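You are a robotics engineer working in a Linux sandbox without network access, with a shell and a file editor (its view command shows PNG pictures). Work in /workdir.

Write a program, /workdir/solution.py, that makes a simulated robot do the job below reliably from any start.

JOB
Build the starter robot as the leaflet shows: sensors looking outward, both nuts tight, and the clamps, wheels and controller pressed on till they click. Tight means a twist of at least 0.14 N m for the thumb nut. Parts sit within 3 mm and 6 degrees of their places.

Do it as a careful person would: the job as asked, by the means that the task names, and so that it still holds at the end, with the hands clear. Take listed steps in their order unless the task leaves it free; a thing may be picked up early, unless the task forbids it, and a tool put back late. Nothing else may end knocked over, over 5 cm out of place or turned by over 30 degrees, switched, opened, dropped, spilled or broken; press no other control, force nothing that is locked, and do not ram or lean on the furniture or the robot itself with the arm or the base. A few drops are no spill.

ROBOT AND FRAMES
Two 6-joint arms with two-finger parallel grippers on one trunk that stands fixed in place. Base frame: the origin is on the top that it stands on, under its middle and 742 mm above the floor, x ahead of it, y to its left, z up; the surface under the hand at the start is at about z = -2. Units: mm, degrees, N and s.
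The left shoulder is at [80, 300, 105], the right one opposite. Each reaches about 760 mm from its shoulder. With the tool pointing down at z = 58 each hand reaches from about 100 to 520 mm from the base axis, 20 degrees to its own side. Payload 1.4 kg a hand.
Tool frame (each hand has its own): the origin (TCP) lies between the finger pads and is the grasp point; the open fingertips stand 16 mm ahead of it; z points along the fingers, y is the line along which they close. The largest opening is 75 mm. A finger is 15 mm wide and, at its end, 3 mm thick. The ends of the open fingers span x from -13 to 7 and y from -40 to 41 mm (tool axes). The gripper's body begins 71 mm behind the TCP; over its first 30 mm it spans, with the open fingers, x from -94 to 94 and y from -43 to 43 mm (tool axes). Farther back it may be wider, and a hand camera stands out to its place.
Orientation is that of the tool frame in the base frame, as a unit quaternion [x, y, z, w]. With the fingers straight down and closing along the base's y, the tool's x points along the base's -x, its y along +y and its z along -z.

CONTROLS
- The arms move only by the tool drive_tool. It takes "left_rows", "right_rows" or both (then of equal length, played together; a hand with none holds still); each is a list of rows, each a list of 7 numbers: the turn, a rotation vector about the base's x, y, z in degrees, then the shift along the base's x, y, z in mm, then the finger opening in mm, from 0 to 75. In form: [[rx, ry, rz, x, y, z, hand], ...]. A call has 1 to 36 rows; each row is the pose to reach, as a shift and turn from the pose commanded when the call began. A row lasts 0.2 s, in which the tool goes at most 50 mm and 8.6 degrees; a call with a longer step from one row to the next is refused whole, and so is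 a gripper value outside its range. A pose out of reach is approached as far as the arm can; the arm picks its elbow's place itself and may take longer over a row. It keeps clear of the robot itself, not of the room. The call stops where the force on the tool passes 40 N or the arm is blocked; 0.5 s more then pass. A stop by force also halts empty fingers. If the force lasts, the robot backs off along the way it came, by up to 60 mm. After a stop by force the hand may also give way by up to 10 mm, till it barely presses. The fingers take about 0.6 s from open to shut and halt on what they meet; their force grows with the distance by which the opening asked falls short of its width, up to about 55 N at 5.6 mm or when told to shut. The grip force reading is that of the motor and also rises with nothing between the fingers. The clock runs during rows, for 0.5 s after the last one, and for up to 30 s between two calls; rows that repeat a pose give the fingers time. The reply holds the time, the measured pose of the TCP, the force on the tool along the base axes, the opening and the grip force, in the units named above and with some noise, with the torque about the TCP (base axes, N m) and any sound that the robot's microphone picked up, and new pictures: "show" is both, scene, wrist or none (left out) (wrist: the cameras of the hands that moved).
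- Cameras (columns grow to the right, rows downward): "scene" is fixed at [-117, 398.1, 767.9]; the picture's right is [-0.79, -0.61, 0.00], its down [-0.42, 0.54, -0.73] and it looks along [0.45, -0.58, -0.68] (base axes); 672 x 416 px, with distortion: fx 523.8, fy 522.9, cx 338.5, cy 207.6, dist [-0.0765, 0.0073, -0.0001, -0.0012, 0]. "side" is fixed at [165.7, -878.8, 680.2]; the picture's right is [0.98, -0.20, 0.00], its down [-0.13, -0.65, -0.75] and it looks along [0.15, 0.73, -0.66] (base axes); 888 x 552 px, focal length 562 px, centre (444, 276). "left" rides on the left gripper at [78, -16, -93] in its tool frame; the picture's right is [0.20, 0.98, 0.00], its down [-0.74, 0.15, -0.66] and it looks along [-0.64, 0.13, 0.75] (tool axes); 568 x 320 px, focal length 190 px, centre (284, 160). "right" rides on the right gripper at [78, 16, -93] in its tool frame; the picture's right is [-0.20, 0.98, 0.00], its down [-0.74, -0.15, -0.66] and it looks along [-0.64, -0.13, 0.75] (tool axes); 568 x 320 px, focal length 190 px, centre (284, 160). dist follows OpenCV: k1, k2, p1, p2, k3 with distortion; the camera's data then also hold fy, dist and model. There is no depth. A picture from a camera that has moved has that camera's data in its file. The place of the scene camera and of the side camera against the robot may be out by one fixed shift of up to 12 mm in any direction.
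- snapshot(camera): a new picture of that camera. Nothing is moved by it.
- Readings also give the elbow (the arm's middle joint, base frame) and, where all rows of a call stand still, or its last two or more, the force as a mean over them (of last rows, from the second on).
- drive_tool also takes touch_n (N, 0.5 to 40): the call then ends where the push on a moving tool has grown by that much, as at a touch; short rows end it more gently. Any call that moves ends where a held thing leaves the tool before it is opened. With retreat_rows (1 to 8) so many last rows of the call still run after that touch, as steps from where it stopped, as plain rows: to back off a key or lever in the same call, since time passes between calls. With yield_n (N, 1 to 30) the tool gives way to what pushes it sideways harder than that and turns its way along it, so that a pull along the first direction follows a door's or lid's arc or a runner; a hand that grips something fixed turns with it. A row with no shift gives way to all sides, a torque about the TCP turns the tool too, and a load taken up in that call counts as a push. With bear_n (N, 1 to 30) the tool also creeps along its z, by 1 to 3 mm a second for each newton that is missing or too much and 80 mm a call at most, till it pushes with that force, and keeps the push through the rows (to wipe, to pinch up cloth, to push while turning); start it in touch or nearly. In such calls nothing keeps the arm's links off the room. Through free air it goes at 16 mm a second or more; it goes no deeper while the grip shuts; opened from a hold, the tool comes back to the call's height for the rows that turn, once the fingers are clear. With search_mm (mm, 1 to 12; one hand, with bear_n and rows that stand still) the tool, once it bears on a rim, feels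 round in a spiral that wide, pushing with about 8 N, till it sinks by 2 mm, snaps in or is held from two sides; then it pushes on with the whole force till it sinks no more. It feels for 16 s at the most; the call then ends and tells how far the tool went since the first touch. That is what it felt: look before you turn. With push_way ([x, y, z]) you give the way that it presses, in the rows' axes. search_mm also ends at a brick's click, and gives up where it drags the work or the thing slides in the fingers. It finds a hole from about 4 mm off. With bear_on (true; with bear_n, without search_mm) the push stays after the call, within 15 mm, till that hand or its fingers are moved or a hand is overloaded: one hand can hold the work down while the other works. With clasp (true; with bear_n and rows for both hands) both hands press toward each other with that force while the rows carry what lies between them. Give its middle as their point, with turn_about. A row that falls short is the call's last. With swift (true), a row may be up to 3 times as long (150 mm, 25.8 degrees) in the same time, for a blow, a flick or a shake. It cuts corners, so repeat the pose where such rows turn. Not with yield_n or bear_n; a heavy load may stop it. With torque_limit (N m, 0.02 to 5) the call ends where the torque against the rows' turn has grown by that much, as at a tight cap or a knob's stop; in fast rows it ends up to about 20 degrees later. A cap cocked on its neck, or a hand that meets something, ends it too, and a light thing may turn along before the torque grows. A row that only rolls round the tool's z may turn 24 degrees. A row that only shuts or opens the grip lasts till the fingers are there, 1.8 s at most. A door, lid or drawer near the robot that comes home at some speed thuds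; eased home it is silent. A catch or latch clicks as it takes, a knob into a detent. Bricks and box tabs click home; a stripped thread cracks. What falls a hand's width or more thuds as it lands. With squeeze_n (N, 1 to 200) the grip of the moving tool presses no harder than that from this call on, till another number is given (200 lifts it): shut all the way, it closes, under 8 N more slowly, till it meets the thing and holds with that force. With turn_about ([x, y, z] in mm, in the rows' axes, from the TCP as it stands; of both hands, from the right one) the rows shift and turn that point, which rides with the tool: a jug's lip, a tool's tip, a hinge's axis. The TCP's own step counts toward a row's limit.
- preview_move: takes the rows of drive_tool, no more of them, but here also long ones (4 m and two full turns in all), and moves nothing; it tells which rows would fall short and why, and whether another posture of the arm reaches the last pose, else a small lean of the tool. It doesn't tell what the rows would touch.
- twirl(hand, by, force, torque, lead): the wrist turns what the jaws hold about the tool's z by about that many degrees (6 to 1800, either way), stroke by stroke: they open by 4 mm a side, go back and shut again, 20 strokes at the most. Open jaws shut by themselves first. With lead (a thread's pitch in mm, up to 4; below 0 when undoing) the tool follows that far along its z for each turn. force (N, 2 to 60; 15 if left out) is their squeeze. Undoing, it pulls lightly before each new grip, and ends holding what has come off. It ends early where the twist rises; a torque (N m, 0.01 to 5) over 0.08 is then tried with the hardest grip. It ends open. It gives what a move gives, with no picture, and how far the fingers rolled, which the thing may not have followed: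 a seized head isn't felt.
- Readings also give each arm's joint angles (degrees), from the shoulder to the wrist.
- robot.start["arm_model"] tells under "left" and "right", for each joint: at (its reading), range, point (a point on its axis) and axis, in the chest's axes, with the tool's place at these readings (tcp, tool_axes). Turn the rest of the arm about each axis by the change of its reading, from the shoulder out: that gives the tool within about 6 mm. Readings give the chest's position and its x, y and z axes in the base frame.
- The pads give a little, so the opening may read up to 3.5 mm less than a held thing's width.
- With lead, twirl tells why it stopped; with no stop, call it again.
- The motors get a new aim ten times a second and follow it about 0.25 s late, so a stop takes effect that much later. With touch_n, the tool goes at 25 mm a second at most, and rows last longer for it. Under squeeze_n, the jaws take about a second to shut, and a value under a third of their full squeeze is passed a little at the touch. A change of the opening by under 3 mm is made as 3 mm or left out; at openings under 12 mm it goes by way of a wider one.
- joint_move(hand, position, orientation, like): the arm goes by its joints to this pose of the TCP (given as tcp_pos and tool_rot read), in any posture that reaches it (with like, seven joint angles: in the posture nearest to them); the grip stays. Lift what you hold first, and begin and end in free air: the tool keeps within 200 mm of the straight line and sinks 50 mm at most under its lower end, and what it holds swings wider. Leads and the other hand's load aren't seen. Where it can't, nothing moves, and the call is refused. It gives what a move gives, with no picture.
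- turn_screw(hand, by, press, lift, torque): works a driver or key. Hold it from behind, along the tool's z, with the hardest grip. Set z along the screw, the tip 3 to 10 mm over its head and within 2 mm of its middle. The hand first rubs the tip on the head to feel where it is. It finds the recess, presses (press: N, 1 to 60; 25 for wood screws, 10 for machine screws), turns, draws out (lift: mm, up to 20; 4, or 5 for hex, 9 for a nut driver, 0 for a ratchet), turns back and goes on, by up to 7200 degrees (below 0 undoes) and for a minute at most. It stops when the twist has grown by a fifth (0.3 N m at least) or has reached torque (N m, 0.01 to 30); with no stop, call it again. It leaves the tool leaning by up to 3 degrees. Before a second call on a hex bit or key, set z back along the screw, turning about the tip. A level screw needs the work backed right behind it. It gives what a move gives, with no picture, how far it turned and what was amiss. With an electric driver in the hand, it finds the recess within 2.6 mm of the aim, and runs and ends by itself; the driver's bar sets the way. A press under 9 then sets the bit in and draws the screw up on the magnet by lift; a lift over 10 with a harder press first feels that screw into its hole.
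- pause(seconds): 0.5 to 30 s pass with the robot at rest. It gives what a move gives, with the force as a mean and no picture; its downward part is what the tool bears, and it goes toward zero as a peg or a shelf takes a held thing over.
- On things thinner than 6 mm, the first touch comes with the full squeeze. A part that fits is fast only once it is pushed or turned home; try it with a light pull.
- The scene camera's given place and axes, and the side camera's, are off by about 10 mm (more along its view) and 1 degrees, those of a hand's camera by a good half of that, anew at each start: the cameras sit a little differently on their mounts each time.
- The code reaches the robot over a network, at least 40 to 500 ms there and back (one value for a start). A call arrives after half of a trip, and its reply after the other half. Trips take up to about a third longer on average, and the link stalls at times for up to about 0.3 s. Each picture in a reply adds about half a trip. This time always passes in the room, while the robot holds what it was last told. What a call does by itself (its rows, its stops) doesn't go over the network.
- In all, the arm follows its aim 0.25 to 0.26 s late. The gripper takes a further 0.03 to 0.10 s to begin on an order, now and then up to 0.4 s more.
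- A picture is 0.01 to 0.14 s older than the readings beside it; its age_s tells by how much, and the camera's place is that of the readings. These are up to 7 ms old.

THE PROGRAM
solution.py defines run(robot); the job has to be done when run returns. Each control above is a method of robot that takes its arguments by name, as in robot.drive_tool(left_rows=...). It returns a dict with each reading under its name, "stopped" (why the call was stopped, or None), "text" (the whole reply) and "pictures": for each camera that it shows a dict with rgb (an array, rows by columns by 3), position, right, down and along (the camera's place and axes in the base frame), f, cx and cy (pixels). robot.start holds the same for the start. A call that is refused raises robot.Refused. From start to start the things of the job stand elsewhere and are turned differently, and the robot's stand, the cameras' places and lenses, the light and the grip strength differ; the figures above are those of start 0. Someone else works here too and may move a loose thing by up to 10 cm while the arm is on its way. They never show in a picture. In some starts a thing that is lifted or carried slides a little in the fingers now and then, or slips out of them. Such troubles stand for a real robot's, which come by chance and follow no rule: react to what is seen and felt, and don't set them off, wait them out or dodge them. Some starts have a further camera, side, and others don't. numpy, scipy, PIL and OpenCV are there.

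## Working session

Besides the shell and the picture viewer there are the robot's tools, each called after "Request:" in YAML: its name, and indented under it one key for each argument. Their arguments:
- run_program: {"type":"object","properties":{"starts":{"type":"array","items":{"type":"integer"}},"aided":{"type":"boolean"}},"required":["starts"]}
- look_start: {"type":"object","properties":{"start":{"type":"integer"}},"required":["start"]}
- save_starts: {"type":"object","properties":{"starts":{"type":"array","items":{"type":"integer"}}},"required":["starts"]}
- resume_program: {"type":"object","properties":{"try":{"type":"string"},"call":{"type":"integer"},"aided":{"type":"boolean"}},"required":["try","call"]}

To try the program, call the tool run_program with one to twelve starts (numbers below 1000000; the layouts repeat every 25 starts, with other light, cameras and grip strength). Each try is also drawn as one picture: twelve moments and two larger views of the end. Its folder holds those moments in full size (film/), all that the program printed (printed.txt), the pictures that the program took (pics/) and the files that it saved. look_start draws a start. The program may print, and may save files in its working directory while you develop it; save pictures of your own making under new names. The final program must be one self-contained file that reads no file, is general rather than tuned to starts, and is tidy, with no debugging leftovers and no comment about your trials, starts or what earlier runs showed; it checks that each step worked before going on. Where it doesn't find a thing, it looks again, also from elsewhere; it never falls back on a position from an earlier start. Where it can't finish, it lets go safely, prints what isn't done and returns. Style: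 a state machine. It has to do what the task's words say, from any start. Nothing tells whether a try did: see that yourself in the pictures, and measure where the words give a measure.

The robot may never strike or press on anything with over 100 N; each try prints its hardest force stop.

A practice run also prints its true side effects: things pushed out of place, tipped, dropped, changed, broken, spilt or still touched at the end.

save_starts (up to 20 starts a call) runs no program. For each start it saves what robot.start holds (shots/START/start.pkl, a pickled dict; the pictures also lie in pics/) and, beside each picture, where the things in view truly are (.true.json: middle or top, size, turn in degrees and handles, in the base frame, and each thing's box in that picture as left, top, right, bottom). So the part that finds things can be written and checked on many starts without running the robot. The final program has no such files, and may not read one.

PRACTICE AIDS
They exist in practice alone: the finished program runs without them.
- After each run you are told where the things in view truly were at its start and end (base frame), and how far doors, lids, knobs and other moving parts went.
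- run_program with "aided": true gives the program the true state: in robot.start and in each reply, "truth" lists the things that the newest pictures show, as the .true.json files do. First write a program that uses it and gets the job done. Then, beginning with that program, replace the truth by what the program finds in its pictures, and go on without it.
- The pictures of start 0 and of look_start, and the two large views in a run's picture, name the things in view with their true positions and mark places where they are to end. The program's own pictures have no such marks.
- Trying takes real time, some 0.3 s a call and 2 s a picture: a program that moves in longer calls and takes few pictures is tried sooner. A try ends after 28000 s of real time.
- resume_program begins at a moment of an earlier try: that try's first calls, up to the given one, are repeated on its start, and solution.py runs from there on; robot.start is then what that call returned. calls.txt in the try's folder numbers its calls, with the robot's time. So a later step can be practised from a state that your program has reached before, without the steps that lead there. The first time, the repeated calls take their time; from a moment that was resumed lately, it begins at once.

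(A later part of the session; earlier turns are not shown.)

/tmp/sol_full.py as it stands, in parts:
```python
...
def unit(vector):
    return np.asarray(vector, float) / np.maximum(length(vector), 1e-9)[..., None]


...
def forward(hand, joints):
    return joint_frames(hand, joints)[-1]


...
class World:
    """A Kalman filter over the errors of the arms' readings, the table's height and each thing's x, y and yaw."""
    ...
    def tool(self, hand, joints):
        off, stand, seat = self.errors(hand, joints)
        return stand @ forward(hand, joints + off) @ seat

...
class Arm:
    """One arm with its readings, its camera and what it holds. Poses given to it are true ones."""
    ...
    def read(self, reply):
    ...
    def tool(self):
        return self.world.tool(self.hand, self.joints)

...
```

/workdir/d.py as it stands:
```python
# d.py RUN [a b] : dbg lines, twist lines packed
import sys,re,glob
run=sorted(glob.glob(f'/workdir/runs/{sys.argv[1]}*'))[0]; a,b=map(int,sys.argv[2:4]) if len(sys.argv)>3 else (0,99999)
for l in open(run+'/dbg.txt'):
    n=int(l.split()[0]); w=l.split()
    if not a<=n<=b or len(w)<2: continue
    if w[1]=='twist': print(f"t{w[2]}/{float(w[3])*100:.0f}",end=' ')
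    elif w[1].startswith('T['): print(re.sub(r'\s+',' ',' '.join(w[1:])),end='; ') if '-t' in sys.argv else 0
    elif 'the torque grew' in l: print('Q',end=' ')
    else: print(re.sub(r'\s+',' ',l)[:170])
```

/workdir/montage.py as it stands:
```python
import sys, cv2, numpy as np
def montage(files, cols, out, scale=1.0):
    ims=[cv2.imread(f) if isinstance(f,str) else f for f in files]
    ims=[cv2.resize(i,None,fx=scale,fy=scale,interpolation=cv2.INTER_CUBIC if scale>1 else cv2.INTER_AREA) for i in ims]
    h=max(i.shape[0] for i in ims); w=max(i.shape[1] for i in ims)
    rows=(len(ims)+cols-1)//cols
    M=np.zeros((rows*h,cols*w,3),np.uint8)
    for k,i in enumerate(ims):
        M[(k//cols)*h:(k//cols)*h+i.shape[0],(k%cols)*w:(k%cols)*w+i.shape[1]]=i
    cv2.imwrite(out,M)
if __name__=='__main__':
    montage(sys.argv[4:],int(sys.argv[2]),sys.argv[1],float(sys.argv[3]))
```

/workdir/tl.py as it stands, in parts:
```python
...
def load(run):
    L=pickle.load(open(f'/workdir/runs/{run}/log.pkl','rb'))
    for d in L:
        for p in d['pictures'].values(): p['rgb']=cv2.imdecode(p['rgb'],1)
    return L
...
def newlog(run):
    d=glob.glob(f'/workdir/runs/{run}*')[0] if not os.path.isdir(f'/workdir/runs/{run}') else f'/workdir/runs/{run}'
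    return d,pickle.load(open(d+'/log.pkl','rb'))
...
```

```bash
cd /workdir && cat src/g_arms.py; cat dev/rec.py dev/aid.py exp/b2.py exp/lim.py /tmp/lim2.py; cat ed.py
```

```text
# ------------------------------------------------------------------ moving one arm

READING_SIGNS = {"left": np.array([-1, 1, 1, 1, -1, -1]), "right": np.ones(6)}
STIFFNESS = np.array([80.0, 80, 80, 10, 10, 10])
STICKING = np.array([1.3, 1.3, 1.3, 3, 3, 3])
WIDE = 75.0


class Trouble(Exception):
    """A step did not work out."""


class Refusal(Trouble):
    """The robot refused a call."""


class Lost(Trouble):
    """A thing is not where it was thought to be."""

    def __init__(self, thing):
        super().__init__(f"the {thing.kind.name} is not where it was")
        self.thing = thing


class Unhandy(Trouble):
    """A part lies where no hand can take it."""

    def __init__(self, thing):
        super().__init__(f"no hand can take the {thing.kind.name}")
        self.thing = thing


class Awkward(Trouble):
    """The chassis stands badly for the next step."""


class Arm:
    """One arm with its readings, its camera and what it holds. Poses given to it are true ones."""

    def __init__(self, hand, world, call):
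        self.hand, self.world, self.call = hand, world, call
        self.joints = self.command = self.held = self.grasp = self.first_hold = None
        self.gap = self.opening = WIDE
        self.force, self.torque, self.free_lag = np.zeros(3), np.zeros(3), np.zeros(6)
        self.mount, self.samples, self.bumps, self.busy = MOUNTS[hand], [], [], False

    def read(self, reply):
        angles = np.array(reply[self.hand + "_joint angles"])[[0, 1, 3, 4, 5, 6]] - (0, 0, 0, 0, 90, 0)
        pose = shift(*reply[self.hand + "_tcp_pos"])
        pose[:3, :3] = Rotation.from_quat(reply[self.hand + "_tool_rot"]).as_matrix()
        pose[:3, :3] = between(forward(self.hand, angles * READING_SIGNS[self.hand]), pose, 0.4)[:3, :3]
        joints = inverse(self.hand, pose)
        if self.joints is not None and np.abs(joints - self.joints).max() > 0.3:
            self.world.travel(self.hand, np.abs(joints - self.joints).max())
        self.joints, self.gap = joints, reply[self.hand + "_finger_gap"]
        self.force = np.array(reply.get(self.hand + "_mean force", reply[self.hand + "_force"]))
        self.torque = np.array(reply[self.hand + "_torque"])

    @property
    def tool(self):
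        return self.world.tool(self.hand, self.joints)

    @property
    def camera(self):
        return self.tool @ self.mount

    def joints_for(self, pose):
        return self.world.joints(self.hand, pose)

    @property
    def lag(self):
        """By how much the soft joints trail their command."""
        return np.zeros(6) if self.command is None else self.command - self.joints

    def anchor(self):
        """Sets the command to where the arm is; where that is refused, it is taken to be there."""
        self.command = np.clip(self.joints, LOWEST + 1, HIGHEST - 1)
        pose = forward(self.hand, self.command)
        with contextlib.suppress(Refusal):
            self.call("joint_move", hand=self.hand, position=pose[:3, 3].tolist(),
                      orientation=Rotation.from_matrix(pose[:3, :3]).as_quat().tolist())

    def send(self, commands, opening=None, show=None, **options):
        """One row for each commanded posture, and more where a step is too long for one."""
        if opening is not None:
            self.opening = float(np.clip(opening, 0, WIDE))
        if self.command is None:
            self.anchor()
        steps = itertools.pairwise([self.command, *np.clip(commands, LOWEST + 0.3, HIGHEST - 0.3)])
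        commands = [joints for step in steps for joints in postures_between(self.hand, *step, 49)]
        for first in range(0, len(commands), 36):
            start, part = forward(self.hand, self.command), commands[first:first + 36]
            rows = [np.r_[apart(start, forward(self.hand, joints)), self.opening].tolist() for joints in part]
            if show and first + 36 >= len(commands):
                options["show"] = show
            self.command = None
            reply = self.call("drive_tool", **{self.hand + "_rows": rows}, **options)
            if reply["stopped"] or "out of reach" in reply["text"]:
                self.command = self.joints if "now the measured one" in reply["text"] else None
                break
            self.command = part[-1]
        return reply

    def play(self, postures, opening=None, **options):
        """Goes through the postures, leading the joints by as much as they trail now."""
        return self.send(np.add(postures, self.lag), opening, **options)

    def ease(self, lag, **options):
        """Takes back the push that has built up since the joints trailed by lag."""
        return self.send(postures_between(self.hand, self.joints + self.lag, self.joints + lag, 8), **options)

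    def posture(self, pose):
        """The joints for a pose; where the arm's reach ends, the tool leans outward instead of falling short."""
        outward = np.r_[unit(np.cross(pose[:3, 3] - BASE[self.hand], (0, 0, 1))), 0, 0, 0]
        for lean in range(30):
            joints = self.joints_for(moved(pose, lean * outward))
            if joints[2] > LOWEST[2] + 3 and joints[3] < HIGHEST[3] - 2:
                break
        return joints

    def line(self, goal, pace=20.0):
        """The postures on the straight way to goal, pace mm apart at most."""
        start = self.tool
        step = to_step(inv(start) @ goal)
        count = int(max(length(step[:3]) / min(8, pace / 2), length(step[3:]) / pace)) + 1
        return [self.posture(between(start, goal, (index + 1) / count)) for index in range(count)]

    def move(self, goal, pace=20.0, **options):
        """Goes straight to the goal, with no more lead than the joints need in free air."""
        postures, lag = self.line(goal, pace), np.clip(self.lag, self.free_lag - STICKING, self.free_lag + STICKING)
        return self.send(np.add(postures + postures[-1:] * ("show" in options), lag), **options)

    def settle(self, goal, tolerance=1.0):
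        """Creeps up to the goal, again and again while the sticking joints leave the tool short of it; gives the miss."""
        for count in range(5):
            miss = length(apart(self.tool, goal)[3:])
            if miss < tolerance or count == 4 or length(self.force) > 12:
                return miss
            self.move(goal, 3)

    def grip(self, opening, **options):
        return self.play([self.joints], opening, **options)

    def strain(self, joints, point, force, moment=(0, 0, 0)):
        """By how much to lead the soft joints so that the hand puts this force (N) and moment (N mm) on a point."""
        frames = joint_frames(self.hand, joints)
        point = carry(frames[-1] @ inv(self.world.tool(self.hand, joints)), point)
        torques = np.array([(np.cross(point - frame[:3, 3], force) + moment) @ frame[:3, axis] for frame, axis in zip(frames, AXES)])
        return torques / 1000 / STIFFNESS / RAD




import pickle, time, traceback
class Rec:
    def __init__(s, robot):
        s.r=robot; s.start=robot.start
        for h in ('left','right'):
            if h not in s.start['pictures']: s.start['pictures'][h]=robot.snapshot(camera=h)['pictures'][h]
        s.Refused=robot.Refused; s.log=[]; s.keep('start',{},robot.start)
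    def keep(s,name,args,r):
        d={k:v for k,v in r.items() if k!='pictures'}
        d['pictures']={c:{k:v for k,v in p.items() if k!='rgb'} for c,p in r.get('pictures',{}).items()}
        s.log.append((name,args,d))
    def __getattr__(s,name):
        def f(**a):
            try: r=getattr(s.r,name)(**a)
            except s.Refused as e:
                s.log.append((name,a,{'refused':str(e)})); raise
            s.keep(name,a,r); return r
        return f
def run(robot):
    global REC
    REC=Rec(robot)
    try: main(REC)
    except Exception as e: print("CRASH",repr(e)[:150],[(f.name,f.lineno) for f in traceback.extract_tb(e.__traceback__)][-5:])
    finally: pickle.dump(REC.log,open('log.pkl','wb'))
np.set_printoptions(precision=1,suppress=True,linewidth=200)
TRUE={'robot chassis':('chassis',0),'motor clamp':('clamp',180),'wall sensor':('sensor',0),'drive wheel':('wheel',197),'spacer':('spacer',0),'thumb nut':('nut',0),'yellow battery':('battery',0),'deck board':('deck',0),'square motor':('motor',0)}
def note(**k): REC.log[-1][2].setdefault('notes',{}).update(k)
def N(): return len(REC.log)-1
_look=Watcher.look
def look(self,arm,reply,*wanted,**k):
    s=_look(self,arm,reply,*wanted,**k)
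    note(**{'look':(arm.hand,arm.gap,arm.mount,[(t.kind.name,inv(arm.camera)@self.pose(t),s.get(t)) for t in self.things])})
    return s
Watcher.look=look
def from_truth(w,robot):
    for t in robot.start['truth']:
        if t['name'] in TRUE:
            n,y=TRUE[t['name']]; k=KINDS[n]
            th=w.add(k,SAME,shift(*t['centre'][:2])@turn(z=t['yaw']+y)@shift(*-k.solid.middle[:2]),(1,1,12 if n=='wheel' else 2))
            if n=='chassis': w.chassis=th
    for arm in w.arms:
        w.find_mount(arm,[(Picture(robot.start['pictures'][arm.hand]),arm.gap,arm.camera[2,:3])])
def extra(reply):
    return ' | '.join(l for l in reply['text'].split('\n') if not re.match(r'clock|left_|right_|chest|\w+ joints allow|truth|pictures|stops so far',l))[:260]
NAMES={k:v[0] for k,v in TRUE.items()}
_scan=Surveyor.scan
def scan(self,arm,reply):
    _scan(self,arm,reply)
    note(**{'look':(arm.hand,arm.gap,arm.mount,[(t.kind.name,inv(arm.camera)@self.pose(t),None) for t in self.things])})
Surveyor.scan=scan
def report(w):
    T=[e[2]['truth'] for e in REC.log if 'truth' in e[2]]; out=[]
    for t in (T[-1] if T else []):
        if t['name'] not in NAMES: continue
        e=min([(length(w.middle(th)[:2]-t['centre'][:2])) for th in w.all_of(KINDS[NAMES[t['name']]])],default=999)
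        out.append(f"{e:.0f}" if e<12 else f"{NAMES[t['name']]}{t['centre'][:2]}:{e:.0f}")
    print('err',*out,'| lack',[k.name for k in w.lacking([k for k in KINDS.values() if k.colours])],'unsure',[(t.kind.name,w.middle(t)[:2].round().tolist()) for t in w.things if w.loose(t) and not t.sure],'table',round(w.world.table,1))


LOG=open('dbg.txt','w') if __name__!='solution' and 'newlog' not in globals() else None
def log(*a):
    if a[0]: print(N(),*a,file=LOG,flush=True)
def tilts(sts): return [round(np.arcsin((s.station.pose@s.twin@s.grasp.tool)[2,0])/RAD) for s in sts if hasattr(s.station,'pose')]
_take=Room.take_in
def take_in(self,reply):
    if N() and extra(reply): log('   >',extra(reply))
    return _take(self,reply)
Room.take_in=take_in
def snapshot(w):
    idx=lambda x,xs:next((i for i,y in enumerate(xs) if y is x),None)
    return dict(state=w.world.state,cov=w.world.cov,unseen=w.unseen,upset=[k.name for k in w.upset],
      things=[(t.kind.name,t.place,t.offset,idx(t.offset,t.kind.rests),idx(t.seat,SEATS),t.belief,t.lead,t.home,t in w.things,idx(w.holder(t),w.arms),t.screwed) for t in w.things+[f for f in w.fitted if f not in w.things]],
      arms=[(a.mount,a.command,a.opening,a.first_hold,a.held and idx(a.grasp,a.held.kind.grasps)) for a in w.arms])
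def save(w):
    pickle.dump(snapshot(w),open(f'state_{N()}.pkl','wb')); note(world=(w.world.state,None,[(t.kind.name,t.place,t.offset) for t in w.things]))
def restore(w,s):
    w.world.state,w.world.cov,w.unseen,w.upset=s['state'],s['cov'],s['unseen'],{KINDS[k] for k in s['upset']}
    w.things=[]
    for k,p,o,r,se,b,l,h,known,arm,*more in s['things']:
        t=Thing(KINDS[k],p,o if r is None else KINDS[k].rests[r],None if se is None else SEATS[se],b,l,h,*more)
        if known: w.things.append(t)
        if t.seat: w.fitted.append(t)
        if t.seat and h: t.offset=t.seat.pose
        if arm is not None: w.arms[arm].held=t
    w.leaflet=w.all_of(KINDS['leaflet'])[0]; w.views*=6
    for a,v in zip(w.arms,s['arms']):
        a.mount,a.command,a.opening,a.first_hold,g=v; a.samples*=6
        if a.held: a.grasp=a.held.kind.grasps[g]
STATES=[]
def resume(w):
    if STATES: restore(w,min(STATES,key=lambda s:sum(np.abs(v[1]-a.joints).sum() if v[1] is not None else 5 for v,a in zip(s['arms'],w.arms))))
    return bool(STATES)
def where(e): return [(f.name,f.lineno) for f in traceback.extract_tb(e.__traceback__)][1:5]
def truth(w,thing,stance=None):
    seat=stance.station.seat if stance else thing.seat
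    T=next((e[2]['truth'] for e in REC.log[::-1] if 'truth' in e[2]),[]); c=[t for t in T if t['name']=='robot chassis']
    if not c: return ''
    c=c[0]; C=inv(shift(*c['centre'])@turn(z=c['yaw'])@shift(z=-24.5)); want=carry(seat.pose,seat.kind.solid.middle)
    o=[(carry(C,t['centre'])-want,t['tilt']) for t in T if NAMES.get(t['name'],t['name'].split()[-1])==thing.kind.name or thing.kind.name in t['name']]
    o=min(o,key=lambda e:length(e[0]),default=None)
    return f"T{c['centre']}{c['yaw']:.0f}/{c['tilt']} ".replace('.0','')+(f"{o[0].round().astype(int)}/{o[1]}" if o and length(o[0])<60 else '-')


class Stop(Exception):
    def __init__(s,w,*a): save(w)


def main(robot):
    w=Builder(robot)
    c=[t['centre'][:2] for t in robot.start.get('truth',[]) if 'chassis' in t['name']]
    if c and any(length(np.subtract(c[0],p))<3 for p in globals().get('LATE',[])):
        SEATS[:]=[s for s in SEATS if s.kind.name not in ('motor','clamp','wheel','sensor')]
    w.build(w.choose if resume(w) else w.orient)
    print('home',sum(t.home for t in w.fitted),'of',len(SEATS),'calls',N())
_choose=Builder.choose
def choose(s): return _choose(s) if N()<LIMIT else save(s)
Builder.choose=choose
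LIMIT=120
LIMIT=1900
def sub(p,a,b,n=1):
    import glob
    p=p if '/' in p or p.endswith('.py') else glob.glob(f'/workdir/src/{p}_*.py')[0]
    s=open(p).read(); assert a in s,(p,a); open(p,'w').write(s.replace(a,b) if n==0 else s.replace(a,b,n))
def cut(p,a,z,b):
    """replace from a up to (not including) z"""
    import glob
    p=p if '/' in p or p.endswith('.py') else glob.glob(f'/workdir/src/{p}_*.py')[0]
    s=open(p).read(); i=s.index(a); j=s.index(z,i+1) if z else len(s); open(p,'w').write(s[:i]+b+s[j:])
```

```bash
cd /workdir && sed -n 150,323p src/j_plans.py; cat t_sp.py
```

```text
def awkwardness(chassis):
    """How badly the chassis stands for one hand to work on its rear while the other holds its front."""
    rear, front, costs = carry(chassis, (0, 45, 0))[:2], carry(chassis, (0, -17, 0))[:2], []
    for worker, helper in itertools.permutations(BASE[hand][:2] for hand in HANDS):
        strains = np.maximum(np.abs([length(rear - worker) - 320, length(front - helper) - 440]) - (60, 90), 0) / 25
        facing = np.arccos(np.clip(unit(front - rear) @ unit(unit(helper - front) + unit(rear - worker)), -1, 1)) / RAD
        costs.append(strains @ strains + (facing / 20) ** 2)
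    return min(costs)


class Planner(Surveyor):
    @property
    def chassis(self):
        return self.all_of(KINDS["chassis"])[0]

    def over_floor(self, tool, pinch):
        """The tool's pose, raised as far as its fingertips need to clear the floor of the pinch."""
        lowest = carry(tool, finger_shape(round(pinch.gap))[0].corners)[:, 2].min()
        return shift(z=max(self.world.table + pinch.floor - lowest, 0)) @ tool

    def room_at(self, points, *ignored):
        """How far each of these points on the table is from the nearest thing."""
        outlines = [carry(pose, kind.skeleton) for kind, pose in self.obstacles(*ignored)]
        outlines += [FOOTED.skeleton(15), CELLS[self.unexplained() > 0.25]]
        behind = carry(inv(self.pose(self.leaflet)), points)[:, 1] > -30
        return KDTree(np.vstack(outlines)[:, :2]).query(points[:, :2])[0] * (self.kit_area(points) > 0.4) * ~behind

    def free_spots(self, kind, *ignored):
        """Roomy places that were seen to be bare and that one arm or both reach well, each with a cost."""
        room = self.room_at(CELLS, *ignored) - kind.solid.radius
        strain = [(np.maximum(np.abs(length(CELLS[:, :2] - BASE[hand][:2]) - 330) - 70, 0) / 50) ** 2 for hand in HANDS]
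        cost = np.where(room > 18, (np.maximum(70 - room, 0) / 25) ** 2 + 30 * np.maximum(0.8 - self.shown, 0), np.inf)
        cost += length(CELLS - self.middle(self.chassis)) / 150
        spots = {}
        for wanted in (*strain, sum(strain)):
            total = cost + wanted
            for _ in range(3):
                spots[total.argmin()] = cost[total.argmin()]
                total = np.where(length(CELLS - CELLS[total.argmin()]) < 60, np.inf, total)
        return [(CELLS[index], cost) for index, cost in spots.items()]

    def relays(self, kind, *ignored):
        """Pairs of stations at which a part can be put down, if need be leaning so that it tips upright, and taken again."""
        obstacles, pairs = self.obstacles(*ignored), []
        for ((x, y, _), cost), (rest, leans) in itertools.product(self.free_spots(kind, *ignored), kind.stands()):
            for yaw in np.arange(0, kind.period(rest), 45):
                lies = shift(x, y, self.world.table) @ turn(z=yaw) @ rest
                take = Station(self, kind, lies, obstacles)
                for lean in leans:
                    pose = lies @ turn(*lean)
                    pose = shift(z=self.world.table - carry(pose, kind.solid.corners)[:, 2].min()) @ pose
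                    pairs.append((Station(self, kind, pose, obstacles, RELAY_COST + cost + (length(lean) / 9) ** 2, rest=rest, lies=lies), take))
        return pairs

    def seat_stations(self, seats):
        """The stations of those seats to which nothing on the table bars the way."""
        chassis, others = self.pose(self.chassis), self.obstacles(self.chassis, *self.fitted)

        def free(seat):
            poses = [chassis @ shift(*np.multiply(seat.way, height)) @ seat.pose for height in (2, seat.entry, seat.entry + 9)]
            return all(gap_between((seat.kind.solid, seat.kind.skeleton), (kind.solid, kind.skeleton), inv(pose) @ other) > 4
                       for pose in poses for kind, other in others)

        return [Station(self, seat.kind, chassis @ seat.pose, self.obstacles(), seat=seat) for seat in seats if free(seat)]

    def plan_slide(self, hindrance):
        """The part by which to slide the chassis to a handier pose, where hindrance is low, and the stances at both ends."""
        handle = next((thing for thing in self.fitted if thing.kind is KINDS["deck"]), self.chassis)
        built, start = [self.chassis, *self.fitted], self.pose(self.chassis)
        offset, steps = inv(start) @ self.pose(handle), np.arange(-150, 151, 15)
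        moves = [(shift(x, y) @ start @ turn(z=yaw), np.hypot(x, y) / 60 + abs(yaw) / 90)
                 for x in steps for y in steps for yaw in range(-105, 106, 15) if np.hypot(x, y) + abs(yaw) >= 30]
        rooms = self.room_at(np.vstack([carry(pose, ELBOW_ROOM) for pose, _ in moves]), *built).reshape(len(moves), -1).min(1)
        costs = [cost + awkwardness(pose) + max(25 - room, 0) ** 2 / 30 for (pose, cost), room in zip(moves, rooms)]
        moves = [(costs[index], moves[index][0]) for index in np.argsort(costs)]
        moves = moves[:200] + moves[200:3000:6]
        swept = [carry(between(start, pose, share), FOOTPRINT) for _, pose in moves for share in np.linspace(0, 1, 9)]
        rooms = self.room_at(np.reshape(swept, (-1, 3)), *built).reshape(-1, 9, len(FOOTPRINT)).min(2)
        tight = np.maximum(np.minimum(rooms[:, 0], 16) - rooms.min(1), 0) ** 2 / 12 + 4 * (rooms[:, 1:] < 4).sum(1) ** 2
        obstacles = self.obstacles(*built)
        goals = [Station(self, handle.kind, moves[index][1] @ offset, obstacles, moves[index][0] + tight[index])
                 for index in np.argsort([cost for cost, _ in moves] + tight)[:200]]
        here = Station(self, handle.kind, start @ offset, self.obstacles(handle))
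        here.surcharge([np.inf if arm.held else 0 for arm in self.arms])
        least, stances = np.inf, None
        for _ in range(16):
            cost, ends = first_carry([here], goals)
            if cost >= least:
                break
            goal = ends[1].station.pose
            least, stances = min((least, stances), (cost + hindrance(goal @ inv(offset)), ends), key=lambda way: way[0])
            goals = [other for other in goals if length(apart(goal, other.pose) * (3, 3, 3, 1, 1, 1)) > 40]
        if not stances:
            raise Trouble("the chassis cannot be brought to a handier place")
        log("slide", stances[0].arm.hand, apart(start, stances[1].station.pose @ inv(offset)), round(awkwardness(start)), round(awkwardness(stances[1].station.pose @ inv(offset))), round(stances[1].cost), round(least))
        return handle, *stances

    def stance_at(self, kind, pose, *ignored):
        """The best stance for taking hold of a part at this pose."""
        if stance := best_stance([Station(self, kind, pose, self.obstacles(*ignored))]):
            return stance
        raise Awkward(f"no hand gets at the {kind.name}")

    def drag_cost(self, thing, step):
        """How far from the arms and how near to tall things a part gets by this step, and how close it passes others."""
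        points, over = carry(self.pose(thing), thing.kind.skeleton), self.middle(thing)[None] + step + (0, 0, 100)
        tall = min(FIXTURES.distance(over, 150), LEAFLET.distance(carry(inv(self.pose(self.leaflet)), over), 150))
        rooms = self.room_at(np.vstack(np.linspace(points, points + step, 6)), thing).reshape(6, -1).min(1)
        far = np.maximum(length(over - list(BASE.values())).min() - np.array([500, 650]), 0).sum()
        return far - tall - min(rooms[-1], 25) + 3 * np.maximum(6 - rooms, 0).sum()

    def tip_pinch(self, thing, obstacles):
        """The stance in which the very fingertips pinch the near side of a part, or None."""
        points, stations = carry(self.pose(thing), thing.kind.skeleton), []
        for hand, slant in itertools.product(HANDS, (0, -12, 12, -25, 25)):
            x, y, _ = self.middle(thing) - BASE[hand]
            top = shift(*self.middle(thing)[:2], points[:, 2].max()) @ turn(z=np.arctan2(y, x) / RAD + slant)
            stations.append(Station(self, near_side(carry(inv(top), points)), top, obstacles))
        return best_stance(stations)

    def tip_behind(self, thing, step, obstacles):
        """The stance in which a fingertip stands behind a part so as to push it along this step, or None."""
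        points, middle = carry(self.pose(thing), thing.kind.skeleton), self.middle(thing)
        rim = middle * (1, 1, 0) + unit(step) * ((points - middle) @ unit(step)).min()
        spots = (10, self.world.table + 6, 0), (8, points[:, 2].max() - 1, 6)
        return best_stance([Station(self, RAKE, shift(*rim - behind * unit(step)) @ shift(z=height),
                                    [*obstacles, (thing.kind, shift(z=-overlap) @ self.pose(thing))], overlap) for behind, height, overlap in spots])

    def bold_obstacles(self, thing, boldness):
        """The things round a part, with the margin kept from the leaflet cut by so many mm, and that from the others by less."""
        aside = shift(-boldness * np.sign(carry(inv(self.pose(self.leaflet)), self.middle(thing))[0]), boldness)
        return [(kind, pose @ aside if kind.solid is LEAFLET else shift(z=-boldness / 3) @ pose) for kind, pose in self.obstacles(thing)]

    def plan_drag(self, thing, obstacles):
        """A stance in which to draw or rake a part that no hand can take, and the step, or None."""
        pinch = self.drags % 4 and self.tip_pinch(thing, obstacles)
        steps = [carry(turn(z=angle), (reach, 0, 0)) for angle in range(0, 360, 20) for reach in ((22, 42, 85) if pinch else (45,))]
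        for step in sorted(steps, key=lambda step: self.drag_cost(thing, step))[:len(steps) // 3]:
            stance = pinch or self.tip_behind(thing, step, obstacles)
            for share in (1, 0.6) * bool(stance):
                arm, end = stance.arm, shift(*share * step) @ self.over_floor(stance.tool, stance.grasp.pinch)
                if joint_room(arm.joints_for(end)) > 3 and self.clearance(arm, end, stance.gap, obstacles) > -1:
                    return stance, share * step
        return None

    def plan_rest(self, arm):
        """The stance in which to put down what an arm holds."""
        stances = first_carry([InHand(arm)], [put for put, _ in self.relays(arm.held.kind)])[1]
        if not stances:
            raise Trouble(f"there is no place to put the {arm.held.kind.name}")
        return stances[1]

    def plan(self, seats):
        """The part to take next for one of these seats, and the stances to take it and to put it."""
        kind = seats[0].kind
        starts = ({InHand(arm): arm.held for arm in self.arms if arm.held} or
                  {Station(self, kind, self.pose(thing), self.obstacles(thing), 5 * (not thing.sure)): thing
                   for thing in self.all_of(kind) if self.loose(thing)})
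        goals, relays = self.seat_stations(seats), None
        if not first_carry(goals, goals)[1]:
            raise Awkward(f"no hand gets at the place of the {kind.name}")
        cost, stances = first_carry(list(starts), goals)
        for stops in (1, 2, 3):
            if cost > (RELAY_COST + 8) * stops ** 2:
                relays = relays or self.relays(kind)
                cost, stances = min((cost, stances), first_carry(list(starts), goals, relays, stops), key=lambda way: way[0])
        if not stances:
            thing = max(starts.values(), key=lambda thing: thing.belief)
            raise Trouble(f"the {kind.name} cannot be brought to its place") if self.holder(thing) else Unhandy(thing)
        log("plan", kind.name, round(cost), stances[0].arm.hand, self.middle(starts[stances[0].station])[:2], stances[1].station.pose[:2, 3], tilts(stances))
        return starts[stances[0].station], *stances


# sensor pushes: tool shift (inward, across), force (inward, across, down), chassis shift & tilt during the push
from tl import *
rows=[]
for run in sorted(os.path.basename(r) for g in sys.argv[1:] for r in glob.glob(f'runs/{g}')):
    if not os.path.exists(f'runs/{run}/log.pkl'): continue
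    d,L=newlog(run); kind=None; out=[]
    for l in open(d+'/dbg.txt'):
        w=l.split()
        if len(w)>2 and w[1]=='plan': kind=w[2]
        if len(w)>2 and w[1]=='pushed' and kind=='sensor':
            n=int(w[0]); hand='left' if 'left_rows' in L[n][1] else 'right'
            def ch(k):
                T=next(e[2]['truth'] for e in L[k::-1] if any('chassis' in t['name'] for t in e[2].get('truth',[]))); return [t for t in T if 'chassis' in t['name']][0]
            a,b=ch(n-2),ch(n); p0,p1=(np.array(L[k][2][hand+'_tcp_pos']) for k in (n-2,n-1)); F=np.array(L[n-1][2][hand+'_force'])
            R=Rotation.from_quat(L[n-2][2][hand+'_tool_rot']).as_matrix()
            u=unit(np.r_[np.array(a['centre'][:2])-p0[:2],0]); u=unit(R[:,0]*(1,1,0))*np.sign(u@R[:,0]); v=np.cross((0,0,1),u); rad=unit((p0-BASE[hand])*(1,1,0))
            err=np.array(re.search(r'\[(.*?)\]',l)[1].split(),float); f=int(l.split(']')[1].split()[0])
            rows.append((run,n,f,(p1-p0)@u,(p1-p0)@v,-F@u,-F@v,F[2],np.subtract(b['centre'],a['centre'])@u,R[:,0]@u,R[:,2]@u,rad@u,length((p0-BASE[hand])[:2]),err[5]))
A=np.array([r[2:] for r in rows]); print(len(A))
print('f du dv Fu Fv Fz chas xu zu radu r h')
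for r in rows:
    if abs(r[3])>4.5 or abs(r[8])>3: print(r[0][2:],r[1],*[f'{v:.1f}' for v in r[2:]])
for f in (15,20,27):
  for sx in (1,-1):
    m=(A[:,0]==f)&(A[:,7]*sx>0)
    if m.any(): print(f,sx,m.sum(),A[m][:,1:7].mean(0).round(1),A[m][:,1:7].std(0).round(1))
pickle.dump(rows,open('/tmp/sp.pkl','wb'))
```

```bash
cd /workdir && python3 d.py 055_start77 414 470 | cut -c1-170 | head -50; python3 t_sp.py 'runs/055_*' 2>&1 | tail -30 | cut -c1-170
```

```text
414 plan sensor 0 right [ 382.7 -227.4] [359.5 -64.7] [0, 0] 
425 picked -0.9 [ 0. -0.2 -0. 0.3 0.1 1.3] 
431 above [-0.2 -0.2 -0. 0.5 0.4 12.1] T[342, -104, 24]131/0 [ 1 1 13]/0 
432 in [ 0.4 -0.1 -0. 0.4 1.2 7.1] [0.3 0.4 1.6] T[342, -104, 24]131/0 [1 3 8]/1 
433 in [ 0.4 -0.1 0. 0.5 1.8 6.8] [ 0.2 -0.3 3.2] T[342, -104, 24]131/0 [1 3 8]/1 
435 pushed [ 1.8 -0.1 0.3 1.2 6.7 5.9] 15 T[342, -104, 24]131/0 [2 8 6]/2 
435 beside 
441 above [ 0. 0. 0. 0.8 -0.1 10.9] T[342, -104, 24]131/0 [ 2 2 11]/0 
442 in [-0.2 0.1 -0.1 0.2 -0.7 5.3] [-2.1 -1.5 -0.6] T[342, -104, 24]131/0 [1 1 6]/0 
443 in [-0.5 -0. -0.1 0. -1. 4.7] [0. 1.8 2.4] T[342, -104, 24]131/0 [1 1 5]/0 
445 pushed [ 3.6 -0.5 -0.9 -0.3 -1.7 2.4] 15 T[329, -114, 24]132/0 [-1 0 3]/4 
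449 wiggled [ 5.4 -0.6 -0.9 -0.5 -1.8 3.8] [-0.8 -0.7 -0.5] T[329, -114, 24]132/0 [-1 -1 3]/6 
451 pushed [ 9.8 -1.1 -0.4 -0.3 -1.7 0.9] 20 T[315, -126, 26]132/2 [-1 -1 -2]/10 
453 release 10.0 0.1 
454 fitted sensor False 4.8 0.49 T[315, -126, 26]132/2 [-1 -1 -1]/10 
466 release 2.0 -0.9 
467 fitted sensor False 4.8 0.2 T[273, -163, 54]133/11 [0 1 9]/5 
467 TROUBLE Trouble('the sensor is not fast') [('fasten', 2707)] 
470 TROUBLE Lost('the chassis is not where it was') [('fasten', 2705), ('press_again', 2457), ('straddle', 2097), ('watch', 2087)] 
0
f du dv Fu Fv Fz chas xu zu radu r h
Traceback (most recent call last):
  File "/workdir/t_sp.py", line 25, in <module>
    m=(A[:,0]==f)&(A[:,7]*sx>0)
       ~^^^^^
IndexError: too many indices for array: array is 1-dimensional, but 2 were indexed
```

```bash
cd /workdir && python3 t_sp.py '055_*' '048_*' 2>&1 | tail -42 | cut -c1-120; cat src/h_room.py | sed -n 1,75p
```

```text
151
f du dv Fu Fv Fz chas xu zu radu r h
8_start50 428 20.0 6.7 0.9 2.9 -0.6 18.8 5.3 -1.0 -0.1 0.9 189.9 0.6
8_start52 383 15.0 19.3 -4.3 2.8 1.4 9.1 5.6 1.0 -0.1 -1.0 418.3 -2.3
8_start52 385 20.0 20.2 -2.5 2.3 0.0 15.4 21.8 1.0 -0.0 -1.0 399.6 -3.4
8_start52 469 15.0 9.8 -8.6 3.1 -2.4 12.4 10.6 1.0 -0.1 -0.6 378.2 -1.3
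8_start52 549 15.0 17.1 5.3 0.8 0.8 8.3 7.1 1.0 -0.1 -0.9 374.3 4.6
8_start52 567 20.0 29.2 10.3 3.0 1.3 14.3 29.8 1.0 -0.1 -0.9 369.5 -0.9
8_start58 351 15.0 4.2 1.7 0.2 0.7 10.0 3.1 -1.0 -0.0 1.0 226.6 -0.0
8_start60 346 15.0 5.1 -3.8 2.3 -1.8 13.5 2.6 -1.0 -0.0 -0.3 444.9 -0.4
8_start60 408 27.0 5.4 -1.0 2.5 3.1 24.3 0.0 1.0 -0.2 -0.4 462.1 1.3
8_start62 502 20.0 5.0 -0.2 3.1 -0.4 17.8 0.4 1.0 -0.2 -0.6 382.5 0.3
8_start64 306 20.0 4.6 -2.0 3.1 -2.1 17.7 0.6 -1.0 0.0 -0.2 444.2 0.3
8_start64 444 20.0 7.4 -0.5 6.5 0.8 17.0 4.5 1.0 -0.2 -1.0 477.2 -0.6
5_start75 393 20.0 6.4 0.8 2.7 0.5 18.6 5.3 -1.0 -0.1 0.9 189.1 1.4
5_start76 321 20.0 6.0 2.7 3.5 0.2 17.0 4.1 -1.0 -0.0 -0.1 325.7 0.0
5_start76 344 15.0 8.2 1.2 3.2 0.4 11.2 5.3 1.0 -0.2 -0.7 349.4 -1.2
5_start76 346 20.0 4.6 0.7 3.6 0.4 18.5 0.0 1.0 -0.2 -0.7 345.1 -1.7
5_start77 387 15.0 13.9 -9.7 1.2 0.0 9.9 15.2 1.0 -0.1 -0.7 410.8 -0.7
5_start77 435 15.0 4.6 -1.6 3.2 -0.3 14.8 0.0 1.0 -0.1 -1.0 401.7 5.9
5_start77 445 15.0 16.5 -2.5 3.2 0.6 11.7 16.3 1.0 -0.1 -1.0 403.8 2.4
5_start77 451 20.0 17.6 -2.1 6.4 0.4 17.2 18.4 1.0 -0.0 -1.0 389.3 0.9
5_start77 511 15.0 12.1 -1.5 -0.5 -0.2 3.5 14.4 1.0 0.1 -1.0 292.3 0.6
5_start77 513 20.0 10.3 -0.8 1.0 -0.2 10.0 10.8 1.0 0.2 -1.0 278.8 -4.4
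5_start78 488 27.0 5.9 -0.3 5.9 -0.1 24.9 2.2 -1.0 -0.2 1.0 212.6 3.5
5_start78 491 33.0 5.7 -0.4 7.9 0.1 29.9 0.8 -1.0 -0.2 1.0 216.3 3.8
5_start80 436 20.0 8.7 -0.7 3.2 -0.0 17.8 8.5 -1.0 -0.0 1.0 256.9 0.6
5_start80 488 20.0 5.5 0.6 5.6 0.6 16.1 3.2 -1.0 -0.2 0.6 284.5 0.3
5_start81 383 20.0 4.6 -2.8 4.8 0.5 17.7 2.1 1.0 -0.2 -1.0 491.1 -0.9
5_start81 407 15.0 5.0 -0.6 2.3 1.2 11.9 1.0 1.0 -0.2 -0.7 477.3 0.4
5_start81 409 20.0 5.8 -0.1 2.8 0.5 19.7 1.0 1.0 -0.2 -0.7 476.5 0.6
5_start85 366 15.0 3.1 -1.2 4.7 -2.1 13.0 4.2 1.0 -0.3 -0.8 463.3 5.1
5_start85 372 20.0 10.3 -3.4 3.6 -1.8 17.9 10.2 1.0 -0.2 -0.8 458.3 0.5
15 1 45 [ 4.  -1.   2.7  0.  12.   2.1] [4.7 2.4 1.2 1.1 2.  4.1]
15 -1 33 [ 2.5 -0.1  2.3  0.2 12.5  0.5] [1.4 2.1 1.2 1.1 1.2 0.8]
20 1 37 [ 4.5 -0.6  3.4  0.2 17.4  3. ] [6.1 2.2 1.3 1.  1.8 6.6]
20 -1 33 [ 2.9 -0.2  3.4  0.3 18.4  1.1] [2.1 1.8 1.4 1.2 1.3 2. ]
27 1 1 [ 5.4 -1.   2.5  3.1 24.3  0. ] [0. 0. 0. 0. 0. 0.]
27 -1 1 [ 5.9 -0.3  5.9 -0.1 24.9  2.2] [0. 0. 0. 0. 0. 0.]
# ------------------------------------------------------------------ the room that the arms have

HAND_HULL = Solid([box((-92, 13), (-50, 50), (-110, -55), DARK), box((-88, -55), (-45, 45), (-60, -45), DARK),
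                   box((55, 97), (-36, 36), (-130, -82), DARK), rod(-44, 0, 36, (-250, -110), DARK, 8)])
HAND_POINTS = HAND_HULL.skeleton(12)
HAND = Kind("hand", 0, Solid(HAND_HULL.pieces + fingers(0).pieces))
LINK = Kind("link", 0, Solid([rod(0, 0, 55, (-45, 45), DARK, 8)]))
MAST = (-5, 0)
FIXTURES = Solid([rod(0, 0, 54, (-9, 52), DARK), rod(0, 0, 43, (52, 108), DARK), rod(*MAST, 28, (108, 700), DARK),
                  *[rod(*BASE[hand][:2], radius, heights, DARK) for hand in HANDS for radius, heights in ((42, (0, 60)), (55, (60, 170)))]])
FOOTED = Solid(FIXTURES.pieces + [box((14, 106), (BASE[hand][1] - 108, BASE[hand][1] + 108), (-5, 4), DARK) for hand in HANDS])
AMPLE, FAR = 22.0, 33.0
SURROUNDINGS = Solid([box((-2000, 2000), (200, 900), (-900, 2000), DARK), box((330, 2000), (130, 900), (-900, 2000), DARK),
                      box((-2000, -680), (-90, 900), (-900, 310), DARK)])
INWARD = {"left": -1, "right": 1}
FOLDS = DRAWN_IN, TUCKED, UPRIGHT, LEANED_BACK = (0, 102, 80), (-10, 121, 81), (-28, 95, 80), (-43, 92, 80)
SCATTER = np.array([18, 15, 15, 12, 8, 30])


def folded(swing, fold=TUCKED, roll=0.0):
    """The posture in which the shoulder, elbow and wrist take this fold."""
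    return np.r_[swing, fold, 0, np.clip(roll, -45, 45)]


def link_points(hand, joints):
    """Points along the middle of an arm, from its shoulder by way of its wrist motor to its camera."""
    frames = joint_frames(hand, joints)
    marks = [*(frame[:3, 3] for frame in frames[1:4]), *carry(frames[4], [(-50, 0, 0), (0, 0, 0)]),
             *carry(frames[-1], [(-50, 0, -70), (0, 0, -25), (55, 0, -95)])]
    return np.vstack([np.linspace(a, b, int(length(b - a) / 35) + 2) for a, b in zip(marks, marks[1:])])


@functools.lru_cache(maxsize=None)
def finger_shape(gap):
    solid = fingers(gap, padded=True)
    return solid, solid.skeleton(3)


def gap_between(one, other, pose):
    """The distance between two (solid, points) pairs, the other at pose in the frame of the one."""
    if length(carry(pose, other[0].middle) - one[0].middle) > one[0].radius + other[0].radius + FAR:
        return FAR
    return min(one[0].distance(carry(pose, other[1]), FAR), other[0].distance(carry(inv(pose), one[1]), FAR))


def paced(postures, spares):
    """Some of the closely spaced postures of a leg: more of them near its ends and where there is little room."""
    index = 0
    while index < len(postures):
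        index += int(np.clip(min(min(spares[index:index + 6]) / 5, 1 + index, (len(postures) - index + 1) / 2), 1, 4))
        yield postures[index - 1]


class Room:
    """The arms and the things, and the free ways among them."""

    def __init__(self, robot):
        self.robot, self.world, self.things, self.upset, self.clicked = robot, World(), [], set(), False
        self.setbacks = self.slides = self.drags = self.stops = self.drops = self.leeway = 0
        self.dice = np.random.default_rng(0)
        self.arms = [Arm(hand, self.world, self.call) for hand in HANDS]
        self.take_in(robot.start)

    def take_in(self, reply):
        for arm in self.arms:
            arm.read(reply)
        self.clicked |= bool(re.search("click|snap", str(reply.get("heard"))))
        for arm in self.arms:
            if arm.held and arm.gap < min(arm.grasp.pinch.width - 5, 6):
                raise Lost(arm.held)
        return reply

    def call(self, control, **arguments):
        try:
            return self.take_in(getattr(self.robot, control)(**arguments))
```

```bash
cd /workdir && cat src/e_world.py; cat off.py | head -30; grep -n "def joint_frames" -A14 src/a_geometry.py
```

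```text
# ------------------------------------------------------------------ where the tools and the things truly are

OFFSETS, SAG, STAND, SEATING, DRIFT = np.arange(30).reshape(5, 6)
ARM_SPREAD = np.ravel([(0.8, 1.0, 1.2, 1.8, 1.5, 4.5), (0.01, 0.04, 0.05, 0.3, 0.35, 0.01), (0.9, 0.9, 0.01, 3.5, 3.5, 2.5),
                       (0.2, 0.2, 0.01, 0.25, 0.15, 0.5), (0.15, 0.15, 0.15, 0.35, 0.35, 0.35)])
USUAL_SAG = np.array([0, 0.03, 0.04, 0.75, 0.8, 0])
USUAL_TORQUES = np.array([0, 7, 5, 0, 0, 0])
FIRST = {"left": 0, "right": len(ARM_SPREAD)}
TABLE = 2 * len(ARM_SPREAD)


class World:
    """A Kalman filter over the errors of the arms' readings, the table's height and each thing's x, y and yaw."""

    def __init__(self):
        self.state = np.r_[np.zeros(TABLE), -2.0]
        self.cov = np.diag(np.r_[ARM_SPREAD, ARM_SPREAD, 5.0] ** 2)

    @property
    def table(self):
        return self.state[TABLE]

    def new_place(self):
        self.state, self.cov = np.pad(self.state, (0, 3)), np.pad(self.cov, (0, 3))
        return np.arange(len(self.state) - 3, len(self.state))

    def put(self, place, pose, spread):
        """Forgets what was known of a place and starts it anew."""
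        self.state[place] = pose[0, 3], pose[1, 3], yaw_of(pose)
        self.cov[place], self.cov[:, place] = 0, 0
        self.loosen(place, spread)

    @contextlib.contextmanager
    def supposing(self, place, pose):
        """Takes a place to be at this pose for a while."""
        known, self.state[place] = self.state[place], (pose[0, 3], pose[1, 3], yaw_of(pose))
        try:
            yield
        finally:
            self.state[place] = known

    def loosen(self, place, spread):
        self.cov[place, place] += np.square(spread)

    def pose(self, place):
        x, y, yaw = self.state[place]
        return shift(x, y, self.table) @ turn(z=yaw)

    def travel(self, hand, degrees):
        """The part of an arm's error that depends on its posture fades as its joints move."""
        drift, kept = FIRST[hand] + DRIFT, 0.97 * np.exp(-degrees / 60)
        self.state[drift] *= kept
        self.cov[drift] *= kept
        self.cov[:, drift] *= kept
        self.cov[drift, drift] += (1 - kept ** 2) * ARM_SPREAD[DRIFT] ** 2

    def errors(self, hand, joints):
        """The errors of the joints, of the arm's stand and of the tool's seat at these readings."""
        state = self.state[FIRST[hand]:]
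        torques = gravity_torques(joint_frames(hand, joints)) - USUAL_TORQUES
        return (state[OFFSETS] + (USUAL_SAG + state[SAG]) * torques,
                shift(*BASE[hand]) @ to_pose(state[STAND]) @ shift(*-BASE[hand]), to_pose(state[SEATING] + state[DRIFT]))

    def tool(self, hand, joints):
        off, stand, seat = self.errors(hand, joints)
        return stand @ forward(hand, joints + off) @ seat

    def joints(self, hand, pose):
        """What the joints read with the tool truly at pose."""
        off, stand, seat = self.errors(hand, inverse(hand, pose))
        return inverse(hand, inv(stand) @ pose @ inv(seat)) - off

    def slopes(self, hand, joints, place, pose):
        """How the state steps a thing at pose, which rides on place, against the tool."""
        slopes, first = np.zeros((6, len(self.state))), FIRST[hand]
        frames = joint_frames(hand, joints + self.errors(hand, joints)[0])
        axes = -np.array([restep(inv(frame) @ pose)[:, axis] for frame, axis in zip(frames, AXES)]).T
        slopes[:, first + OFFSETS], slopes[:, first + SAG] = axes, axes * (gravity_torques(frames) - USUAL_TORQUES)
        slopes[:, first + STAND] = -restep(shift(*-BASE[hand]) @ pose)
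        slopes[:, first + SEATING] = slopes[:, first + DRIFT] = -restep(inv(frames[-1]) @ pose)
        slopes[:, np.r_[place, TABLE]] = restep(inv(shift(*self.pose(place)[:3, 3])) @ pose)[:, [3, 4, 2, 5]]
        return slopes

    def learn(self, slopes, weight, pull):
        """Takes in normal equations for a step that follows the state by slopes."""
        cross = self.cov @ slopes.T
        gain = cross @ np.linalg.inv(np.eye(len(pull)) + weight @ slopes @ cross)
        self.state = self.state + gain @ pull
        self.cov = self.cov - gain @ weight @ cross.T
        self.cov = (self.cov + self.cov.T) / 2


# offline restore: from off import *; w,L=at('039_start12',33)
from t_sv import *
import t_sv
def at(run,n=None):
    d,L=newlog(run); t_sv.REC=Rec(Fake(full(d,L,0))); w=Builder(t_sv.REC)
    ns=sorted(int(re.findall(r'_(\d+).pkl',f)[0]) for f in glob.glob(d+'/state_*.pkl')); n=max(k for k in ns if n is None or k<=n)
    w.take_in(L[n][2]); restore(w,pickle.load(open(f'{d}/state_{n}.pkl','rb'))); return w,L
def show(w):
    print('; '.join(f"{t.kind.name} {w.middle(t)[:2].round().astype(int).tolist()} {yaw_of(w.pose(t)):.0f}{'' if t.sure or not w.loose(t) else '?'}{'' if t.offset is SAME else '*'}" for t in w.things if not t.seat))
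import tl,time
tl.log=lambda *a:print(*a); tl.tilts=tilts
def why(w,arm,T,gap=14,obs=None,load=None):
    b=w.clearance(arm,T,gap,[],load); return round(float(b),1),[(ob[0].name,round(float(v),1)) for ob in (w.obstacles() if obs is None else obs) if (v:=w.clearance(arm,T,gap,[ob],load))<min(b,3)]
def whys(w,s,k=6):
    for side in (0,1):
      c=s.costs[side]
      for j in np.argsort(c.ravel())[:k]:
        i,tw=np.unravel_index(j,c.shape); p=s.kind.grasps[i].pinch; tool=w.over_floor(s.tools[i,tw],p)
        if np.isfinite(c[i,tw]): print(side,round(c[i,tw],1),p.width,tool[:3,2],round(tool[2,3]-s.tools[i,tw,2,3],1),[why(w,w.arms[side],T,p.width+3 if s.seat else p.gap,s.obstacles) for T in (tool,s.hovers[i,tw])])
106:def joint_frames(hand, joints):
107-    """The frames of the six joints and of the tool."""
108-    pose, frames = shift(*BASE[hand]), []
109-    for link, axis, angle in zip(LINKS, AXES, joints):
110-        pose = pose @ shift(*link) @ turn(*(np.eye(3)[axis] * angle))
111-        frames.append(pose)
112-    return frames + [pose @ shift(*FLANGE)]
113-
114-
115-def forward(hand, joints):
116-    return joint_frames(hand, joints)[-1]
117-
118-
119-def inverse(hand, pose):
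120-    """The joint angles for one or many tool poses; beyond the reach the elbow's angle falls under its range."""
```

```bash
cd /workdir && cat > t_tmp.py <<'E'
from tl import *
rows=pickle.load(open('/tmp/sp.pkl','rb')); out=[]; last=None
for r in rows:
    run,n=r[:2]
    if run!=last: d,L=newlog(run); last=run; ns=sorted(int(re.findall(r'_(\d+).pkl',f)[0]) for f in glob.glob(d+'/state_*.pkl'))
    w=World(); w.state=pickle.load(open(f'{d}/state_{max(k for k in ns if k<=n)}.pkl','rb'))['state']
    hand='left' if 'left_rows' in L[n][1] else 'right'
    a=Arm(hand,w,None); a.read(L[n-2][2])
    T=next(e[2]['truth'] for e in L[n-2::-1] if any('chassis' in t['name'] for t in e[2].get('truth',[]))); c=[t for t in T if 'chassis' in t['name']][0]
    R=forward(hand,a.joints)[:3,:3]; p0=a.tool[:3,3]
    u=unit(np.r_[np.array(c['centre'][:2])-p0[:2],0]); u=unit(R[:,0]*(1,1,0))*np.sign(u@R[:,0]); v=np.cross((0,0,1),u)
    F=a.tool[:3,:3]@R.T@(0,0,-1)
    out.append((r[2],r[3],r[4],F@u,F@v,r[8],r[11]))
    if abs(r[3])>7: print(run,n,np.round(out[-1],2).tolist())
A=np.array(out); np.set_printoptions(precision=2)
print(np.corrcoef(A.T))
for lo,hi in((-1,-.04),(-.04,-.02),(-.02,0),(0,.02),(.02,.04),(.04,1)):
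    m=(A[:,3]>lo)&(A[:,3]<=hi); print(lo,hi,m.sum(),A[m][:,[1,5]].mean(0),A[m][:,[1,5]].max(0))
E
python3 t_tmp.py 2>&1 | tail -32
```

```text
048_start52 383 [15.0, 19.26, -4.33, 0.1, -0.03, 5.64, -0.99]
048_start52 385 [20.0, 20.22, -2.55, 0.1, -0.03, 21.78, -0.98]
048_start52 469 [15.0, 9.82, -8.61, 0.06, -0.09, 10.55, -0.64]
048_start52 549 [15.0, 17.11, 5.34, 0.1, 0.04, 7.12, -0.88]
048_start52 567 [20.0, 29.22, 10.33, 0.1, 0.04, 29.79, -0.88]
048_start64 444 [20.0, 7.35, -0.47, 0.03, -0.03, 4.46, -0.99]
055_start76 344 [15.0, 8.16, 1.18, 0.06, 0.01, 5.31, -0.71]
055_start77 387 [15.0, 13.9, -9.72, 0.07, -0.08, 15.18, -0.71]
055_start77 445 [15.0, 16.54, -2.48, 0.1, -0.02, 16.31, -0.99]
055_start77 451 [20.0, 17.59, -2.11, 0.1, -0.01, 18.41, -0.99]
055_start77 511 [15.0, 12.12, -1.49, 0.09, -0.01, 14.37, -1.0]
055_start77 513 [20.0, 10.28, -0.82, 0.09, -0.0, 10.78, -1.0]
055_start80 436 [20.0, 8.72, -0.66, 0.04, -0.02, 8.5, 1.0]
055_start85 372 [20.0, 10.35, -3.39, 0.05, -0.01, 10.23, -0.78]
[[ 1.    0.08  0.04 -0.08  0.06  0.05  0.1 ]
 [ 0.08  1.   -0.04  0.58 -0.02  0.9  -0.37]
 [ 0.04 -0.04  1.   -0.21  0.57 -0.02  0.31]
 [-0.08  0.58 -0.21  1.   -0.14  0.55 -0.38]
 [ 0.06 -0.02  0.57 -0.14  1.   -0.03  0.24]
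 [ 0.05  0.9  -0.02  0.55 -0.03  1.   -0.3 ]
 [ 0.1  -0.37  0.31 -0.38  0.24 -0.3   1.  ]]
-1 -0.04 2 [-0.25  0.  ] [-0.04  0.  ]
-0.04 -0.02 25 [2.31 0.36] [5.35 1.37]
-0.02 0 31 [2.21 0.43] [5.88 2.83]
0 0.02 32 [2.06 0.34] [4.22 3.09]
0.02 0.04 24 [3.61 1.39] [8.72 8.5 ]
0.04 1 37 [6.95 5.26] [29.22 29.79]
```

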